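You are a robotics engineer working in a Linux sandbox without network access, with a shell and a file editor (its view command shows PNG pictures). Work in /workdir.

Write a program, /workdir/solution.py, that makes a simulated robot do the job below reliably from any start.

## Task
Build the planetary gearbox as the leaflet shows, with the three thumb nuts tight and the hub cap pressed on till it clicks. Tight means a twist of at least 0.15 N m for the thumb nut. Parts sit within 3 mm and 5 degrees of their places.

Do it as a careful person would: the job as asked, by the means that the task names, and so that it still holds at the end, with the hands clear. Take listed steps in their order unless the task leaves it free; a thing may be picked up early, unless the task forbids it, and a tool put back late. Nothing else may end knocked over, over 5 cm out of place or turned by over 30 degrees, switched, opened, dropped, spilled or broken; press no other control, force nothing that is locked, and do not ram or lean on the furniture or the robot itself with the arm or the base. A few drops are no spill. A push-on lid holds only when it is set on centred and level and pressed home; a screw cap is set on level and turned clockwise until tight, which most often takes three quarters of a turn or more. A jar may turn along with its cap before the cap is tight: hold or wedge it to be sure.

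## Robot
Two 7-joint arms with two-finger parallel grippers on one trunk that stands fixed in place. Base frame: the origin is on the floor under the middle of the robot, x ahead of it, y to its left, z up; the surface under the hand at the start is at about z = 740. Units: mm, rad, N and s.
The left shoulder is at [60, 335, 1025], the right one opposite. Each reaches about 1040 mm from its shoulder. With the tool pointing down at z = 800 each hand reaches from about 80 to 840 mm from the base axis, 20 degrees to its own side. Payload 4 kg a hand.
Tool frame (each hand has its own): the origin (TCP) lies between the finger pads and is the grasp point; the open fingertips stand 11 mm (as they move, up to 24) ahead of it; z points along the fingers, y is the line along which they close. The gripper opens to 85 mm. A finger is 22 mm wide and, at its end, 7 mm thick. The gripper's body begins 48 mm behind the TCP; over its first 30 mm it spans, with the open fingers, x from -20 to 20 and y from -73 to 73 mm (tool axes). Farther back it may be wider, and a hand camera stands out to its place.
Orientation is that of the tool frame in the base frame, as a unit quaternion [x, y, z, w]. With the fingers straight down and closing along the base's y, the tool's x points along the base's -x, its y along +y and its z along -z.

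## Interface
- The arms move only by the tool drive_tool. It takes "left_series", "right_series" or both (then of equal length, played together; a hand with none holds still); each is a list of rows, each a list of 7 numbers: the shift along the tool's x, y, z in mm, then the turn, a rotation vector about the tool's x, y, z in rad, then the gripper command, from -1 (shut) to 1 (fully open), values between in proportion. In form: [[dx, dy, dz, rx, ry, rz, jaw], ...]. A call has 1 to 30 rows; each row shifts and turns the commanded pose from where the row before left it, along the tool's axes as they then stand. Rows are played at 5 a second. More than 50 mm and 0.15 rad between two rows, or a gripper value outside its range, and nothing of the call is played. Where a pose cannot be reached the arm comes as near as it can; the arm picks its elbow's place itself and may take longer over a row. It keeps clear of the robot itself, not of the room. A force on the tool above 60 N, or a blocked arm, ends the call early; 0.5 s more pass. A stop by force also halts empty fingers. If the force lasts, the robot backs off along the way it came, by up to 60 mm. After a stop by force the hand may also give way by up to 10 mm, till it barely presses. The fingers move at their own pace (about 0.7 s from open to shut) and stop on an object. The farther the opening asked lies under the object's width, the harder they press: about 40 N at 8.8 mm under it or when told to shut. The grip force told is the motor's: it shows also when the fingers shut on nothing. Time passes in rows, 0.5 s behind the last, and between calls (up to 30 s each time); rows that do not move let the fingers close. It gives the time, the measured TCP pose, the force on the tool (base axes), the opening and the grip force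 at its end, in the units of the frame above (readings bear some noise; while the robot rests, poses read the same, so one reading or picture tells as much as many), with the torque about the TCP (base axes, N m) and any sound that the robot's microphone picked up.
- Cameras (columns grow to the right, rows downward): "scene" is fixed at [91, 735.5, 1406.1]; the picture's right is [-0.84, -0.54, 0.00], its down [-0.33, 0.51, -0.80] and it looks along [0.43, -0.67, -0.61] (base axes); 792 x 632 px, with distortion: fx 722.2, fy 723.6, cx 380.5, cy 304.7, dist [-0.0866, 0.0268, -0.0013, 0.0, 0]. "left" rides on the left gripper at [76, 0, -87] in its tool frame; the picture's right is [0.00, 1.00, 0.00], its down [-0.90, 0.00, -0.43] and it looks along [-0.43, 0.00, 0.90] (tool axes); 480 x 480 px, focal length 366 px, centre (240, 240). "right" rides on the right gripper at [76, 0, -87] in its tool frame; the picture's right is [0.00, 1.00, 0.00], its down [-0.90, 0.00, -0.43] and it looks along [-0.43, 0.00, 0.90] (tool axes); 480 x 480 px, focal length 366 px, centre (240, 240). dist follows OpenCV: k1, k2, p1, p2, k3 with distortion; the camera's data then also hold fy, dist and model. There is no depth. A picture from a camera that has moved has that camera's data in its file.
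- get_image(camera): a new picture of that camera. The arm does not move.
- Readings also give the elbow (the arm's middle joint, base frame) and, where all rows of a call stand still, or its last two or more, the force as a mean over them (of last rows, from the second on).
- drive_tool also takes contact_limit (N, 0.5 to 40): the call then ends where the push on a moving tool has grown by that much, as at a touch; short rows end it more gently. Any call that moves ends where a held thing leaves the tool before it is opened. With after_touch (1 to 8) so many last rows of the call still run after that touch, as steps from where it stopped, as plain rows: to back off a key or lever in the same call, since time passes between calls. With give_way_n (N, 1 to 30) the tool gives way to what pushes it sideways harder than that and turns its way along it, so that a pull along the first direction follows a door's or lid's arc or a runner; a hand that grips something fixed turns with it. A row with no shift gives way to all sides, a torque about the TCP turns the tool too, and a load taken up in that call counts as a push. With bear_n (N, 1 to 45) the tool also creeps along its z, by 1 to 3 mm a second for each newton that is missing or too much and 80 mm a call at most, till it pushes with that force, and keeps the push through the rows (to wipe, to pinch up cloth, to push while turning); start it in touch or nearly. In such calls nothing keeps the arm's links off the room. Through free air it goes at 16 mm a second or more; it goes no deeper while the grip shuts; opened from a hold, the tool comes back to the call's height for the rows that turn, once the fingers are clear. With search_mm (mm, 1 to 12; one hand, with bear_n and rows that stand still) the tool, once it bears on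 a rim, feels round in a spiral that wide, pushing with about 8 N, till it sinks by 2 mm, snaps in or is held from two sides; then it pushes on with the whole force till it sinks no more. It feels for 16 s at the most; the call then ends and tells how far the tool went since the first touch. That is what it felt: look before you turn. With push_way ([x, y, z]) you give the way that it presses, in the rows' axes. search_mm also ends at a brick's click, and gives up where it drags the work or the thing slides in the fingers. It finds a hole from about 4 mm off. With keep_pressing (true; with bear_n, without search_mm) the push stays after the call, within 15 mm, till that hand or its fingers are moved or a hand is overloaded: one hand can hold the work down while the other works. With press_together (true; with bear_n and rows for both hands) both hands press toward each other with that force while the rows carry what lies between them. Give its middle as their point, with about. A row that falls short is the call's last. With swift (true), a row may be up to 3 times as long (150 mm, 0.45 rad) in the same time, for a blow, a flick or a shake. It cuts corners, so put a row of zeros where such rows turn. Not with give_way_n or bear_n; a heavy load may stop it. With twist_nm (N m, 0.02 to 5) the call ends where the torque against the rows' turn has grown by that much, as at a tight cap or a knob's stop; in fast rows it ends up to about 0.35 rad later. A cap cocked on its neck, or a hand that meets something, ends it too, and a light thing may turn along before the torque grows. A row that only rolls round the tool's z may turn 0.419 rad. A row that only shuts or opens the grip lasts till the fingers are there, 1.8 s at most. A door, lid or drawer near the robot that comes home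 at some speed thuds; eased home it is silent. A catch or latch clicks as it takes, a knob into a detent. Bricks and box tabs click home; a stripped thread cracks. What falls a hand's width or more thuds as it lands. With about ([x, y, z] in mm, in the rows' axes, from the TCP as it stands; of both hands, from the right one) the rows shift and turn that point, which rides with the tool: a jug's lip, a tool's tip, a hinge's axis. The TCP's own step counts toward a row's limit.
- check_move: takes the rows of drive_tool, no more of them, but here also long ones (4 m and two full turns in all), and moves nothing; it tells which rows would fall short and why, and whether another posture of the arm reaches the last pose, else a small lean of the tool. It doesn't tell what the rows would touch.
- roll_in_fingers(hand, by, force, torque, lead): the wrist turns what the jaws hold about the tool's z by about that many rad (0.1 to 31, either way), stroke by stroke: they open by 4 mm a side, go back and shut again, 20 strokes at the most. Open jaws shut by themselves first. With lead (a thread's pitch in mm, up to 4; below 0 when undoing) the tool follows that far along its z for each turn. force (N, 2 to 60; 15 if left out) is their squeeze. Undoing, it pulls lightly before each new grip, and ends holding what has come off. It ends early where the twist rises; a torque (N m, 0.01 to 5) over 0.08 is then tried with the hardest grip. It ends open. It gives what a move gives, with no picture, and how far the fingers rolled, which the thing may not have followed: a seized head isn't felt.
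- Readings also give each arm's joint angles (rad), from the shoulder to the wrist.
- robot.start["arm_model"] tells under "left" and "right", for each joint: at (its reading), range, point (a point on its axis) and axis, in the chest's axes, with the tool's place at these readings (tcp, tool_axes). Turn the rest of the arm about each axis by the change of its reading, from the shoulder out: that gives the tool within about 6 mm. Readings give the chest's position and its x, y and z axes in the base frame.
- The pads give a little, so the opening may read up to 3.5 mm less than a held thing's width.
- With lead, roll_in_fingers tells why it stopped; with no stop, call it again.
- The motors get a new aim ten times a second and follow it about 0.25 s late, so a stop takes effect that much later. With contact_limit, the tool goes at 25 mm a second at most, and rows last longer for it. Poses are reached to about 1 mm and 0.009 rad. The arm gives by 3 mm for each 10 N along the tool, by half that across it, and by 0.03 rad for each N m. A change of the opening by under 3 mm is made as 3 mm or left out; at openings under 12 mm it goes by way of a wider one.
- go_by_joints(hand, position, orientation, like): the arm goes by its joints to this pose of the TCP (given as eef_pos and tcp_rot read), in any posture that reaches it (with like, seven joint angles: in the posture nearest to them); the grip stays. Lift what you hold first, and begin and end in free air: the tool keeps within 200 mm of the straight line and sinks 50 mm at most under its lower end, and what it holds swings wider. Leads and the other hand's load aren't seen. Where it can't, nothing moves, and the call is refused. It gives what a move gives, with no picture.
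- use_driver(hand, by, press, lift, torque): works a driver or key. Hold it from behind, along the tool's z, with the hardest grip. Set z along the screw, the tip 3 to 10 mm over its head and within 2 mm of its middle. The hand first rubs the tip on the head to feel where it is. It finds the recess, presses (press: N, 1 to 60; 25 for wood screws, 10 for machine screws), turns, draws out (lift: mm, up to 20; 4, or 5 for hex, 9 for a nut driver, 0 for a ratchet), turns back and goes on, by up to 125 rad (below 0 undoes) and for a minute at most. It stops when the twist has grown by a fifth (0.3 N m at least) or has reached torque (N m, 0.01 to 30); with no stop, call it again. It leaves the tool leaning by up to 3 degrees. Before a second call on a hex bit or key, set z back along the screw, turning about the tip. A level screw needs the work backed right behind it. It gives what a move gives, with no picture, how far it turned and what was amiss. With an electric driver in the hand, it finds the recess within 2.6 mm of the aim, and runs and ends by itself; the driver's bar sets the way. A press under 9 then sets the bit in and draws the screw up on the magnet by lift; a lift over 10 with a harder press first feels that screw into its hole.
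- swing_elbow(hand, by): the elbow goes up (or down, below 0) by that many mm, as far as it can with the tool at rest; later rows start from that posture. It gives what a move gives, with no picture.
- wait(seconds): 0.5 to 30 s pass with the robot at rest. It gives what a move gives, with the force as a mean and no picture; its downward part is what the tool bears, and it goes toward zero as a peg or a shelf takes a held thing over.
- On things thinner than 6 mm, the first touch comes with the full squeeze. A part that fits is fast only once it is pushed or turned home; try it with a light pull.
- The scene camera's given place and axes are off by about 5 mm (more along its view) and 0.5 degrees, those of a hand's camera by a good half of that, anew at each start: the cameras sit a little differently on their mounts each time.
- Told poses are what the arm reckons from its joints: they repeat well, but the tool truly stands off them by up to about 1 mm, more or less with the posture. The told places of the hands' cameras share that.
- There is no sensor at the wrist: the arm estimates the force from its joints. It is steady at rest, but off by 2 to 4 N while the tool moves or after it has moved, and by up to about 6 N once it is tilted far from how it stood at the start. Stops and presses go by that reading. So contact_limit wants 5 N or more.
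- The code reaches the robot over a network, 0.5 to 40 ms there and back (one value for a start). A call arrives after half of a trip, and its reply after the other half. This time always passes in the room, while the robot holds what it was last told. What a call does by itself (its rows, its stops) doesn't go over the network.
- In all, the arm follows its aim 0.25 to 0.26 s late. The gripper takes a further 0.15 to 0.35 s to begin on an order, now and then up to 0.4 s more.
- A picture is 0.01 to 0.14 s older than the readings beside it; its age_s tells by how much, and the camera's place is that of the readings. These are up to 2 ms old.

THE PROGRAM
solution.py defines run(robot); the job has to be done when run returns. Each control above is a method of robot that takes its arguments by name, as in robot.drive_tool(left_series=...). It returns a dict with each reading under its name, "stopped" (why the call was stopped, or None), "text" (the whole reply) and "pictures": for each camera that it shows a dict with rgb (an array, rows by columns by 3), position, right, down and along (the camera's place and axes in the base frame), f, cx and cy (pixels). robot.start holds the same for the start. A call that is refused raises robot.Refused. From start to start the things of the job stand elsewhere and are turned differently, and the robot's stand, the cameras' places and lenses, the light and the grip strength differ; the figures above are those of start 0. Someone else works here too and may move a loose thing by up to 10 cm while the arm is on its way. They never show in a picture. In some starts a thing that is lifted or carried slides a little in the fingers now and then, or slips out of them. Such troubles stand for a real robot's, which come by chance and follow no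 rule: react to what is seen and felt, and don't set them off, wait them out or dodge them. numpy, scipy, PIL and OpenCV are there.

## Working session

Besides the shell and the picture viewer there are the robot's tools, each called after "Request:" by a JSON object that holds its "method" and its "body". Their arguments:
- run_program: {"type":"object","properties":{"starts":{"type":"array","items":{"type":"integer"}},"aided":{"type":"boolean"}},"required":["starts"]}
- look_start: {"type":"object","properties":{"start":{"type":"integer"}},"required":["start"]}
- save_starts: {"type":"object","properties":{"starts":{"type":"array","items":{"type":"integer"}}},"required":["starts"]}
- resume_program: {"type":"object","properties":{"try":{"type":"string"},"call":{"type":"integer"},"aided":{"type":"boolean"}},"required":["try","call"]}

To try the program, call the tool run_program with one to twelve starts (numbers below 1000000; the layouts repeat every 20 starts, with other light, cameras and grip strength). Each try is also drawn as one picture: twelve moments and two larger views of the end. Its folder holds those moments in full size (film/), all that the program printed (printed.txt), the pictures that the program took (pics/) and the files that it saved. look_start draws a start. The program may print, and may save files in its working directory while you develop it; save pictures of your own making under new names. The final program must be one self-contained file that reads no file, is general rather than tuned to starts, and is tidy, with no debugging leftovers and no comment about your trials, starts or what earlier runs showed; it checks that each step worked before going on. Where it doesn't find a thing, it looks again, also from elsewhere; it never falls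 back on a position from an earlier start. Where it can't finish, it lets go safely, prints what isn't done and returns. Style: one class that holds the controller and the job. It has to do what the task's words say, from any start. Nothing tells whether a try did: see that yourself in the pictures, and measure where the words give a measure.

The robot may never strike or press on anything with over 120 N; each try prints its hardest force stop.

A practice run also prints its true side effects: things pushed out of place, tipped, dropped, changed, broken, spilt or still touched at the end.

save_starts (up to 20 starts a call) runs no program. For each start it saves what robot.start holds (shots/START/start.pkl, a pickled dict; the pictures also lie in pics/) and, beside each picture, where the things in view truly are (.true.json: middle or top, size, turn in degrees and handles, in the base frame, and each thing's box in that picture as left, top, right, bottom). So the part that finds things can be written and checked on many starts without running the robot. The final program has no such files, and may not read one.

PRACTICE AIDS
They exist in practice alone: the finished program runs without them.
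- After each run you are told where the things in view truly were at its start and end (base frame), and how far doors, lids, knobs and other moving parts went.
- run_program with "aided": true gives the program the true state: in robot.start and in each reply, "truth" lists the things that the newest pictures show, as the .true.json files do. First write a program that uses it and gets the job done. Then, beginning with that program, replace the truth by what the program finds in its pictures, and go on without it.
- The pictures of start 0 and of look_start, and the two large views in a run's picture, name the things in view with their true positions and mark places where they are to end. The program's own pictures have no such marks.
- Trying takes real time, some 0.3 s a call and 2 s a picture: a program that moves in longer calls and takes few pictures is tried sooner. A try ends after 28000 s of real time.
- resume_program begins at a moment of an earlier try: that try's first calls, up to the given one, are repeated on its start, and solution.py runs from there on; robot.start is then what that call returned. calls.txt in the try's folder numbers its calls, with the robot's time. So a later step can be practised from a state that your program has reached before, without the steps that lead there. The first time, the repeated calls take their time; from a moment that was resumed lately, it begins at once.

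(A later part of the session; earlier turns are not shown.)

```bash
cd /workdir && cat dev/X_log.py dev/E4.py dev/E6.py dev/vis.py tmp/sv.py; ls runs/010_start0 runs/012_start0; head -40 runs/010_start0/calls.txt
```

```text
import pickle, time, traceback, functools
np.set_printoptions(suppress=True, linewidth=200, precision=2)
TR = open('trace.txt', 'w')


def tr(*a):
    print(*a, file=TR, flush=True)


def ps(P):
    return f"{P[:3, 3]} r{np.degrees(Rotation.from_matrix(P[:3, :3]).as_rotvec()).round(1)}"


class Tap:
    def __init__(s, robot):
        s.r, s.n, s.start, s.Refused, s.calls = robot, 0, robot.start, robot.Refused, []

    def __getattr__(s, name):
        def f(**kw):
            out = getattr(s.r, name)(**kw)
            s.n += 1
            if name != 'get_image':
                h = kw.get('hand') or ('left' if 'left_series' in kw else 'right')
                s.calls.append((s.n, name, kw, {k: v for k, v in out.items() if k != 'pictures'}))
                o = {k: v for k, v in kw.items() if not k.endswith('series') and k != 'hand'}
                if name != 'check_move' and (o or out.get('stopped')) and name != 'go_by_joints':
                    tr(f"    #{s.n} t{out['t']:.0f} {name} {o} pos{np.array(out[h + '_eef_pos'])} F{np.array(out[h + '_force'])} w{out[h + '_width']} stop={str(out['stopped'])[:int(s.__dict__.get('chars', 60))]}")
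            return out
        return f


class Dev(GearboxBuilder):
    def __init__(self, robot):
        super().__init__(Tap(robot))
        self.log, self.tag, self.states = [], '', {}

    def make_view(self, hand, picture, tool, width):
        v = super().make_view(hand, picture, tool, width)
        import sys
        f, names = sys._getframe(2), []
        while f and len(names) < 3:
            names.append(f.f_code.co_name); f = f.f_back
        self.log.append(dict(hand=hand, rgb=cv2.imencode('.png', picture['rgb'])[1], f=picture['f'], cx=picture['cx'], cy=picture['cy'], tool=tool, width=width,
                             tag=(self.tag, *names), t=self.reading['t'], plate=self.plate, built=list(self.built), held=self.held and dict(vars(self.held))))
        return v

    def keep(self, key):
        self.states[key] = (self.robot.n, pickle.dumps({k: v for k, v in vars(self).items() if k not in ('robot', 'models', 'log', 'states', 'reading')}))
        tr(f"== {key} call {self.robot.n} t{self.reading['t']:.0f}")

    def restore(self, run, key):
        n, st = pickle.load(open(f'/workdir/runs/{run}/log.pkl', 'rb'))['states'][key]
        vars(self).update(pickle.loads(st)); self.robot.n = n
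        self.reading = self.robot.r.wait(seconds=0.5); self.robot.n += 1

    def save(self):
        pickle.dump(dict(log=self.log, mount=self.mount, wood=self.wood, plate=self.plate, boards=self.boards, states=self.states, calls=self.robot.calls), open('log.pkl', 'wb'))

    def v(self):
        return f'v{len(self.log) - 1}'

    def install(self, seat):
        self.tag = seat.name
        self.keep(len(self.built)); tr(seat.name)
        return super().install(seat)

    def inspect(self, name, place):
        p = super().inspect(name, place)
        tr('  inspect', self.v(), place.round(), p and f'{p.pose[:3, 3]} tilt {np.degrees(self.tilt(p.pose)):.0f} s{p.support:.2f}')
        return p

    def pick(self, part, hold):
        W = part.pose @ hold.tool
        tr(f'  hold {hold.hand} cost {hold.cost:.1f} open {hold.opening} turn {np.degrees(self.wrist_turn(hold.hand, W)).round()} part in tool {np.linalg.inv(hold.tool)[:3, 3]}')
        ok = super().pick(part, hold)
        tr('  pick', self.v(), ok, 'w', self.width(hold.hand))
        return ok

    def measure_held(self, view):
        a = self.held.pose
        r = super().measure_held(view); b = self.held.pose
        tr('  held', self.v(), 'shift', b[:3, 3] - a[:3, 3], 'turn', np.degrees(self.rotvec(b @ a.T)).round(1), f's{r.support:.2f}' if hasattr(r, 'support') else r)
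        return r

    def track_plate(self, view, others):
        a = self.plate
        r = super().track_plate(view, others)
        tr('  plate', self.v(), self.plate[:3, 3] - a[:3, 3], np.degrees(self.rotvec(self.plate @ a.T)), f's{r.support:.2f} n{r.count}' if hasattr(r, 'support') else r)
        return r

    def lower(self, hand, target, *a, **k):
        r = super().lower(hand, target, *a, **k)
        tr(f'  lower gap {r:.1f}', (self.tool(hand) @ self.held.pose - self.plate @ target)[:2, 3], 'turn', np.degrees(self.wrist_turn(hand, self.tool(hand))).round())
        return r

    def review(self, hand, seat, target):
        r = super().review(hand, seat, target)
        if hasattr(r, 'support'):
            tr('  review', self.v(), ps(np.linalg.inv(self.plate @ target) @ r.pose), f's{r.support:.2f}', [round(float(np.degrees(self.yaw(p)) % 30), 1) for n, p in self.built if n in ('sun', 'planet')])
        return r


def run(robot):
    g = Dev(robot)
    try:
        g.look_round()
        for seat in LEAFLET[:13]:
            g.install(seat)
        g.keep(len(g.built))
    finally:
        g.save()


def run(robot):
    g = Dev(robot)
    try:
        g.restore('010_start0', 1); hand = 'left'
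        T = g.upright(hand, (573, 44, 830), 1.4)
        g.move(hand, T, rest=1)
        def e(): return (g.tool(hand) - T)[:3, 3]
        def q(): return (np.array(g.reading[hand + '_joint angles']) * 1000).round().astype(int)
        q0 = q()
        for k in range(3):
            g.move(hand, rest=1); tr('rest', e(), q() - q0)
        for ax in range(3):
            for s in (1, 2, 3, 4, 5, 6, 7, 6, 5, 4, 3, 2, 1, 0):
                d = np.eye(3)[ax] * s * .25
                g.move(hand, g.pose(d) @ T); tr(d, e(), q() - q0)
        for z in range(0, 45, 3):
            g.move(hand, g.lifted(T, z)); tr('z', z, e() - z * UP, np.degrees(g.rotvec(g.tool(hand) @ T.T)))
        for z in range(42, -1, -6):
            g.move(hand, g.lifted(T, z)); tr('z', z, e() - z * UP, np.degrees(g.rotvec(g.tool(hand) @ T.T)))
    finally:
        g.save()
import sys,pickle,numpy as np,cv2,glob
np.set_printoptions(suppress=True,linewidth=200,precision=2)
import os; os.chdir('/workdir')
src=''.join(open(f).read() for f in ['dev/a_head.py','dev/a_const.py']+sorted(glob.glob('dev/[b-y]_*.py')))
open('tmp/built.py','w').write(src); sys.path.insert(0,'/workdir/tmp')
from built import *
import built
G=GearboxBuilder
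def blank():
    g=G.__new__(G); g.models={n:G.model(s) for n,s in SHAPES.items()}
    g.nominal=G.pose(CAMERA_PLACE,Rotation.from_matrix(CAMERA_AXES).as_matrix()); g.mount={h:g.nominal.copy() for h in ('left','right')}; g.wood={}; g.nominal_mount=g.nominal; g.built=[]; g.plate=None; g.held=None; g.boards=[]; g.ground=np.full(MAP_SIZE,TABLE,np.float32); g.clutter=g.ground.copy()
    return g
def view(g,p):
    R=Rotation.from_matrix(np.array([p['right'],p['down'],p['along']]).T).as_matrix()@g.nominal[:3,:3].T
    v=g.make_view(p['hand'],p,G.pose(p['tcp'][0],R),p['width']); v.rgb=p['rgb']; v.tag=p['tag']; return v
def load(g,run): return [view(g,p) for p in pickle.load(open(f'runs/{run}/log.pkl','rb'))]
def draw(g,v,items,size=400,half=None,others=(),dots=True):
    n,P=items[0]; m=g.models[n]; c=g.project(v,g.carry(P,m.middle))
    if half is None:
        half=np.abs(g.project(v,g.carry(P,np.vstack(m.hulls)))-c).max()*1.25
    s=size/2/half; A=np.array([[s,0,size/2-s*c[0]],[0,s,size/2-s*c[1]]])
    im=cv2.warpAffine(v.rgb,A,(size,size),flags=cv2.INTER_CUBIC)
    for n,P in items if dots else []:
        pts,w=g.visible_edges(g.models[n],P,v,others)
        for q in g.project(v,g.carry(P,pts)):
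            q=A@[q[0],q[1],1]; cv2.circle(im,(int(round(q[0]*8)),int(round(q[1]*8))),6,(255,0,255),-1,cv2.LINE_AA,3)
    return im
def label(im,t):
    cv2.putText(im,t,(2,12),0,.42,(0,0,0),3); cv2.putText(im,t,(2,12),0,.42,(255,255,255),1); return im
def show(ims,cols,out='tmp/a.png'):
    ims=list(ims)
    while len(ims)%cols: ims.append(ims[0]*0)
    cv2.imwrite(out,np.vstack([np.hstack(ims[i:i+cols]) for i in range(0,len(ims),cols)])[:,:,::-1])
def refine(g,name,data,slack=(3,3,3,.05,.05,.1),fix=(),iters=4,reach=1.2):
    """data: list of (views,pose). prints dr,dz per rim (joint least squares)."""
    m=g.models[name]; sh=m.shape
    rims=[Rim(z,o,s.x,s.y) for s in sh.solids for o in (s.outer,) for z,k in ((s.foot,'f'),(s.top,'t')) if o and k in s.edges]+list(sh.rims)
    keys=[]; ids=[]
    for r in rims:
        k=(round(r.z,2),round(float(np.linalg.norm(g.polygon(r.outline),axis=1).max()),2))
        if k not in keys: keys.append(k)
        ids+=[keys.index(k)]*len(g.along_outline(r.outline,sh.gap)[0])
    ids=np.array(ids); K=len(keys); base=m.points.copy(); nrm=np.c_[m.ways[:,1],-m.ways[:,0],0*m.ways[:,0]]; x=np.zeros(2*K)
    vis=[]
    for views,P in data:
        vv=[]
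        for v in views:
            pts,_=g.visible_edges(m,P,v,()); S=set(map(tuple,pts)); vv.append(np.array([tuple(p) in S for p in base]))
        vis.append(vv)
    poses=[P for _,P in data]
    for it in range(iters):
        H=np.eye(2*K)/1.0**2; b=-x/1.0**2; sup=np.zeros(K); cnt=np.zeros(K); sol=[]
        for k,c in fix: H[2*k+c,2*k+c]+=1e6
        pts=base+nrm*x[2*ids,None]+np.outer(x[2*ids+1],UP)
        for (views,_),P,vv in zip(data,poses,vis):
            A=[];B=[];e=[];w=[]
            for v,s in zip(views,vv):
                if not s.any(): continue
                W=g.carry(P,pts[s]); cam=g.camera(v); px,ac,miss,wt=g.match_edges(v,W,m.ways[s]@P[:3,:3].T,reach)
                pull=np.c_[ac,-((px-v.centre)*ac).sum(1)/v.focal]@cam[:3,:3].T*(v.focal/((W-cam[:3,3])@cam[:3,2]))[:,None]
                A.append(np.c_[pull,np.cross(W-P[:3,3],pull)]); Bi=np.zeros((len(W),2*K)); i=np.arange(len(W))
                Bi[i,2*ids[s]]=(pull*(nrm[s]@P[:3,:3].T)).sum(1); Bi[i,2*ids[s]+1]=pull@P[:3,2]; B.append(Bi); e.append(miss); w.append(wt)
                np.add.at(sup,ids[s],wt); np.add.at(cnt,ids[s],1)
            A,B,e,w=np.vstack(A),np.vstack(B),np.concatenate(e),np.concatenate(w)
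            Hi=np.linalg.inv(A.T*w@A+np.diag(1/np.square(slack))); AB=A.T*w@B
            H+=B.T*w@B-AB.T@Hi@AB; b+=B.T*w@e-AB.T@Hi@(A.T*w@e); sol.append((Hi,A.T*w@e,AB))
        dx=np.linalg.solve(H,b); x+=dx
        for i,(Hi,ae,AB) in enumerate(sol):
            c=Hi@(ae-AB@dx); o=poses[i][:3,3]; poses[i]=g.pose(o+c[:3],c[3:])@g.pose(-o)@poses[i]
    print(name)
    for k,key in enumerate(keys): print(f'  {k}: z {key[0]} -> {key[0]+x[2*k+1]:.2f}   r {key[1]} -> {key[1]+x[2*k]:.2f}   support {sup[k]/max(cnt[k],1):.2f} n {int(cnt[k])}')
    return poses
def load2(run):
    d=pickle.load(open(f'runs/{run}/log.pkl','rb')); g=blank(); g.mount=d['mount']; g.wood=d['wood']; g.plate=d['plate']; g.boards=d['boards']; g.built=[]; g.d=d
    class Lazy:
        tags=[p['tag'] for p in d['log']]
        def __len__(s): return len(d['log'])
        def __getitem__(s,i):
            if isinstance(i,slice): return [s[k] for k in range(*i.indices(len(s)))]
            p=dict(d['log'][i]); p['rgb']=cv2.imdecode(p['rgb'],1); v=g.make_view(p['hand'],p,p['tool'],p['width']); v.rgb=p['rgb']; v.tag=p['tag']; v.t=p['t']; return v
    return g,Lazy()
"""sv.py size cols run:i[:u,v,half] ...  show logged views (crops)"""
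__import__('sys').path.insert(0,'/workdir/dev')
from vis import *
import sys
size,cols=int(sys.argv[1]),int(sys.argv[2]); L={}; ims=[]; run=None
for a in sys.argv[3:]:
    p=a.split(':')
    if not p[0].isdigit(): run=p.pop(0)
    if run not in L: L[run]=pickle.load(open(f'runs/{run}/log.pkl','rb'))['log']
    im=cv2.imdecode(L[run][int(p[0])]['rgb'],1); u,v,h=map(float,p[1].split(',')) if len(p)>1 else (240,240,240)
    s=size/2/h; ims.append(label(cv2.warpAffine(im,np.array([[s,0,size/2-s*u],[0,s,size/2-s*v]]),(size,size),flags=cv2.INTER_CUBIC),f'{run[4:]} v{p[0]}'))
show(ims,cols)
runs/010_start0:
calls.txt
film
film.png
log.pkl
pics
printed.txt
solution.py
trace.txt

runs/012_start0:
calls.txt
film
film.png
log.pkl
pics
printed.txt
solution.py
trace.txt
1 1.2 s drive_tool
2 4.5 s go_by_joints
3 5.2 s drive_tool
4 8.3 s go_by_joints
5 11.2 s drive_tool
6 11.2 s get_image
7 13.9 s drive_tool
8 16.8 s drive_tool
9 16.9 s get_image
10 19.7 s drive_tool
11 19.7 s get_image
12 21.1 s drive_tool
13 21.2 s get_image
14 23.8 s drive_tool
15 23.9 s get_image
16 26.7 s drive_tool
17 26.7 s get_image
18 29.6 s drive_tool
19 29.6 s get_image
20 31.2 s drive_tool
21 31.2 s get_image
22 32.9 s drive_tool
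23 33.0 s get_image
24 34.5 s drive_tool
25 34.5 s get_image
26 36.5 s drive_tool
27 39.6 s drive_tool
28 39.6 s get_image
29 41.1 s drive_tool
30 41.1 s get_image
31 43.8 s drive_tool
32 43.8 s get_image
33 46.7 s drive_tool
34 46.7 s get_image
35 49.5 s drive_tool
36 49.6 s get_image
37 51.3 s drive_tool
38 51.4 s get_image
39 52.9 s drive_tool
40 53.0 s get_image
```

View /workdir/start0/pics/000_scene.png

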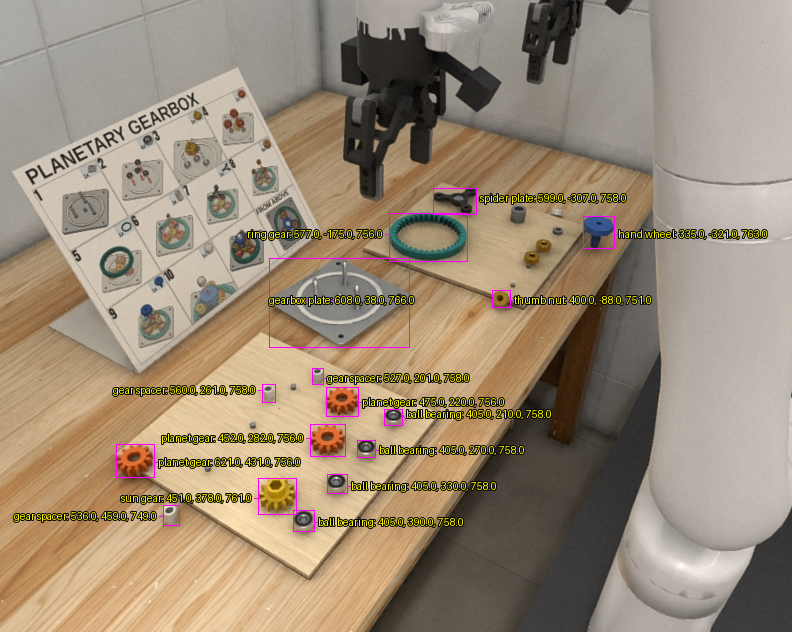

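```bash
cd /workdir && cat runs/012_start0/trace.txt | tail -72; cat runs/010_start0/trace.txt | cut -c1-220 | head -70
```

```text
rest [-0.6  0.4 -0.1] [-2  0  0  0  0  2  0]
rest [-0.6  0.4 -0.2] [-2  0  0  0  0  2  0]
rest [-0.6  0.4 -0.2] [-2  0  0  0  0  2  0]
[0.25 0.   0.  ] [-0.6  0.4 -0.2] [-2  0  0  0  0  2  0]
[0.5 0.  0. ] [ 0.1 -0.7 -0.1] [-2  4  0 -5  0  4 -2]
[0.75 0.   0.  ] [ 1.   0.2 -0.1] [-3  4  0 -7  0  6  0]
[1. 0. 0.] [ 0.9  0.1 -0.2] [-3  4  0 -7  0  4  0]
[1.25 0.   0.  ] [ 0.9  0.1 -0.1] [-3  4  0 -7  0  4  0]
[1.5 0.  0. ] [ 0.9  0.1 -0.1] [-3  4  0 -7  0  4  0]
[1.75 0.   0.  ] [ 0.9  0.1 -0.1] [-3  4  0 -7  0  4  0]
[1.5 0.  0. ] [ 0.9  0.1 -0.1] [-3  4  0 -7  0  4  0]
[1.25 0.   0.  ] [ 0.9  0.1 -0.1] [-3  4  0 -7  0  4  0]
[1. 0. 0.] [ 0.9  0.1 -0.1] [-3  4  0 -7  0  4  0]
[0.75 0.   0.  ] [ 0.9  0.1 -0.2] [-3  4  0 -7  0  4  0]
[0.5 0.  0. ] [ 0.9  0.1 -0.1] [-3  4  0 -7  0  4  0]
[0.25 0.   0.  ] [-0.1 -0.9 -0.4] [-2  4  0 -4  0  4 -2]
[0. 0. 0.] [-0.5  0.2 -0.3] [-2  0  0  0  0  2  0]
[0.   0.25 0.  ] [-0.5  0.1 -0.2] [-2  0  0  0  0  2  0]
[0.  0.5 0. ] [-0.5  0.2 -0.3] [-2  0  0  0  0  2  0]
[0.   0.75 0.  ] [-0.5  0.2 -0.3] [-2  0  0  0  0  2  0]
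[0. 1. 0.] [ 0.5  0.9 -0.1] [-3  2  0 -4  0  2  2]
[0.   1.25 0.  ] [ 0.4  0.8 -0.2] [-3  2  0 -4  0  2  2]
[0.  1.5 0. ] [ 0.4  0.8 -0.1] [-3  2  0 -4  0  2  2]
[0.   1.75 0.  ] [-0.3  1.7  0.1] [-3  0  0  2  2  0  3]
[0.  1.5 0. ] [-0.2  1.6  0.2] [-3  0  0  2  2  0  2]
[0.   1.25 0.  ] [-0.2  1.6  0.1] [-3  0  0  2  2  0  2]
[0. 1. 0.] [0.5 0.6 0. ] [-3  2  0 -4  2  4  2]
[0.   0.75 0.  ] [ 0.4  0.7 -0.1] [-3  2 -2 -4  2  2  2]
[0.  0.5 0. ] [0.4 0.7 0. ] [-3  2  0 -4  2  2  2]
[0.   0.25 0.  ] [-0.5  0.   0.1] [-2  0 -2  0  2  2  0]
[0. 0. 0.] [-0.4  0.   0.2] [-2  0 -2 -2  2  2  0]
[0.   0.   0.25] [-0.4  0.1  0.1] [-2  0 -2 -2  2  2  0]
[0.  0.  0.5] [-0.4  0.1  0.1] [-2  0 -2 -2  2  2  0]
[0.   0.   0.75] [-0.4  0.1  0.1] [-2  0 -2 -2  2  2  0]
[0. 0. 1.] [-0.4  0.   0.1] [-2  0 -2 -2  2  2  0]
[0.   0.   1.25] [-0.4  0.1  1.1] [-2  0  0 -2  2  4  0]
[0.  0.  1.5] [-0.4  0.   1.1] [-2  0  0 -2  2  4  0]
[0.   0.   1.75] [-0.5  0.1  1. ] [-2  0  0 -2  2  4  0]
[0.  0.  1.5] [-0.5  0.   1. ] [-2  0  0 -2  2  4  0]
[0.   0.   1.25] [-0.5  0.   1. ] [-2  0  0 -2  2  4  0]
[0. 0. 1.] [-0.5  0.1  1. ] [-2  0  0 -2  2  4  0]
[0.   0.   0.75] [-0.4  0.1 -0.1] [-2  0 -2 -2  2  2  0]
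[0.  0.  0.5] [-0.4  0.   0. ] [-2  0 -2 -2  2  2  0]
[0.   0.   0.25] [-0.3  0.   0.1] [-2  0 -2 -2  2  2  0]
[0. 0. 0.] [-0.4  0.   0. ] [-2  0 -2 -2  2  2  0]
z 0 [-0.3  0.1  0. ] [ 0.15 -0.    0.23]
z 3 [-0.2  0.2 -0.5] [ 0.15 -0.08  0.23]
z 6 [-0.4  0.1 -0.2] [ 0.16 -0.19  0.23]
z 9 [-0.5  0.3 -0.9] [ 0.17 -0.27  0.25]
z 12 [-0.3 -0.4  0.2] [ 0.2  -0.39  0.21]
z 15 [-0.3 -0.4  0. ] [ 0.21 -0.48  0.21]
z 18 [-0.2 -0.2  0.1] [ 0.21 -0.57  0.22]
z 21 [-0.1 -0.3 -0.5] [ 0.22 -0.64  0.22]
z 24 [-0.4 -0.5  0. ] [ 0.24 -0.76  0.21]
z 27 [-0.4 -0.3  0.5] [ 0.23 -0.87  0.22]
z 30 [-0.2 -0.2 -0.5] [ 0.23 -0.93  0.22]
z 33 [-0.4 -0.4  0. ] [ 0.25 -1.04  0.22]
z 36 [-0.4 -0.1 -1.1] [ 0.24 -1.1   0.23]
z 39 [-0.8 -0.2 -0.3] [ 0.26 -1.23  0.22]
z 42 [-0.5 -0.1 -0.2] [ 0.26 -1.31  0.23]
z 42 [-0.6 -0.1 -0.6] [ 0.26 -1.31  0.23]
z 36 [-0.5 -0.1  0. ] [ 0.25 -1.14  0.23]
z 30 [ 0.1 -0.4 -0.3] [ 0.24 -0.92  0.21]
z 24 [-0.4  0.3 -0.3] [ 0.2  -0.76  0.25]
z 18 [ 0.1 -0.1 -0.9] [ 0.2  -0.53  0.22]
z 12 [ 0.  -0.1 -0.1] [ 0.19 -0.37  0.23]
z 6 [ 0.1 -0.2 -0.4] [ 0.18 -0.16  0.22]
z 0 [ 0.   0.4 -0.5] [0.14 0.03 0.25]
== 0 call 42 t55
bearing
  inspect v19 [403. 390. 756.] [405.24 389.91 755.19] tilt 0 s0.82
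  hold left cost 1.2 open 35 turn [0. 0. 1.] part in tool [-0.   -0.   25.62]
    #50 t66 drive_tool {'contact_limit': 9} pos[405.3 390.4 780.5] F[ 1.8 -0.1  1.7] w35.3 stop=None
  pick v20 True w 22.1
  held v21 shift [-0.45 -0.06 -0.08] turn [ 0.1 -1.   1.2] s0.86
  plate v21 [0.28 0.33 0.11] [-0.18 -0.   -0.19] s0.70 n670
    #56 t75 drive_tool {'contact_limit': 8} pos[607.8  38.5 775.3] F[0.5 0.3 4.2] w22.1 stop=stopped in row 14 (left hand): the force on the tool changed
  lower gap 0.5 [-0.39  0.27] turn [-0.  0. 22.]
  plate v22 [ 0.12 -0.35  0.02] [ 0.01  0.   -0.02] s0.71 n874
  review v22 [-0.09 -0.06  1.45] r[ 0.6  0.7 -0.4] s0.77 []
== 1 call 60 t79
bearing
  inspect v24 [403. 270. 756.] [405.24 269.94 755.17] tilt 0 s0.84
  hold left cost 1.4 open 35 turn [ 0.  0. 92.] part in tool [ 0.   -0.   25.62]
    #67 t89 drive_tool {'contact_limit': 9} pos[405.  270.5 780.9] F[-0.6  0.4  3.4] w35.3 stop=None
  pick v25 True w 22.1
  held v26 shift [-0.83  0.02 -0.11] turn [-0.  -1.8  0.2] s0.81
  plate v26 [ 0.08  0.23 -0.1 ] [-0.06  0.   -0.05] s0.70 n707
    #73 t96 drive_tool {'contact_limit': 8} pos[572.8  42.9 815.2] F[-0.6 -1.1 -0.4] w22.1 stop=stopped in row 6 (left hand): the force on the tool changed 
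  lower gap 40.1 [-0.36 -0.41] turn [ 0.  0. 81.]
  plate v27 [-0.2  -0.    0.02] [ 0.01 -0.01  0.01] s0.67 n879
  review v27 [0.08 0.09 0.08] r[ 0.2  0.2 -0.1] s0.68 []
== 2 call 77 t100
bearing
  inspect v29 [403. 209. 756.] [405.32 210.04 755.32] tilt 0 s0.85
  hold left cost 0.7 open 35 turn [0. 0. 3.] part in tool [-0.   -0.   25.62]
    #84 t109 drive_tool {'contact_limit': 9} pos[406.  210.2 781.1] F[-0.3  0.3  2. ] w35.6 stop=None
  pick v30 True w 22.1
  held v31 shift [-0.37 -0.14 -0.06] turn [ 0.3 -0.8  0.9] s0.83
  plate v31 [0.   0.25 0.21] [-0.01 -0.01  0.01] s0.71 n473
    #90 t118 drive_tool {'contact_limit': 8} pos[621.8   4.4 776. ] F[ 1.4 -0.1  3.5] w22.1 stop=stopped in row 14 (left hand): the force on the tool changed
  lower gap 0.4 [ 0.12 -0.24] turn [-0.  0. 21.]
  plate v32 [ 0.19 -0.31 -0.13] [0.03 0.01 0.01] s0.70 n843
  review v32 [ 0.18 -0.14 -0.41] r[ 0.7  0.1 -0.8] s0.82 []
== 3 call 94 t122
bearing
  inspect v34 [403. 329. 756.] [405.23 330.   755.19] tilt 0 s0.84
  hold left cost 1.4 open 35 turn [0. 0. 2.] part in tool [-0.   -0.   25.62]
    #101 t130 drive_tool {'contact_limit': 9} pos[405.7 329.3 780.3] F[ 1.1 -2.2  2.4] w35.6 stop=None
  pick v35 True w 22.1
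  held v36 shift [-0.61  0.04 -0.04] turn [-0.1 -1.4  0.5] s0.58
  plate v36 [-0.28 -0.19  0.03] [ 0.04 -0.01  0.03] s0.68 n683
    #107 t137 drive_tool {'contact_limit': 8} pos[630.4  64.3 816.7] F[1.5 2.4 2.9] w22.1 stop=stopped in row 4 (left hand): the force on the tool changed 
  lower gap 42.1 [ 0.59 -0.81] turn [ -0.   0. -39.]
  plate v37 [ 0.09  0.29 -0.06] [-0.03  0.01 -0.  ] s0.67 n833
  review v37 [-0.15  0.01 -0.34] r[-0.2 -0.1 -0.1] s0.14 []
== 4 call 111 t140
sun
  inspect v38 [451. 377. 756.] None
  inspect v44 [508. 344. 756.] [508.26 344.68 749.31] tilt 0 s0.57
  hold left cost 0.0 open 33 turn [-0. -0. -0.] part in tool [-0.  -0.  39.7]
    #128 t161 drive_tool {'contact_limit': 9} pos[508.4 344.7 789.7] F[0.9 0.2 2.3] w33.3 stop=None
  pick v45 True w 19.6
    #131 t166 drive_tool {} pos[602.5  55.3 843.5] F[0.3 0.4 0.9] w8.7 stop=stopped in row 9 (left hand): the held thing left the tool; 
  inspect v51 [583. 135. 756.] None
  inspect v57 [583. 137. 756.] None
  inspect v63 [582. 135. 756.] None
  inspect v69 [582. 138. 756.] None
  inspect v75 [584. 135. 756.] None
  inspect v81 [583. 136. 756.] None
  inspect v82 [786.  67. 756.] None
```

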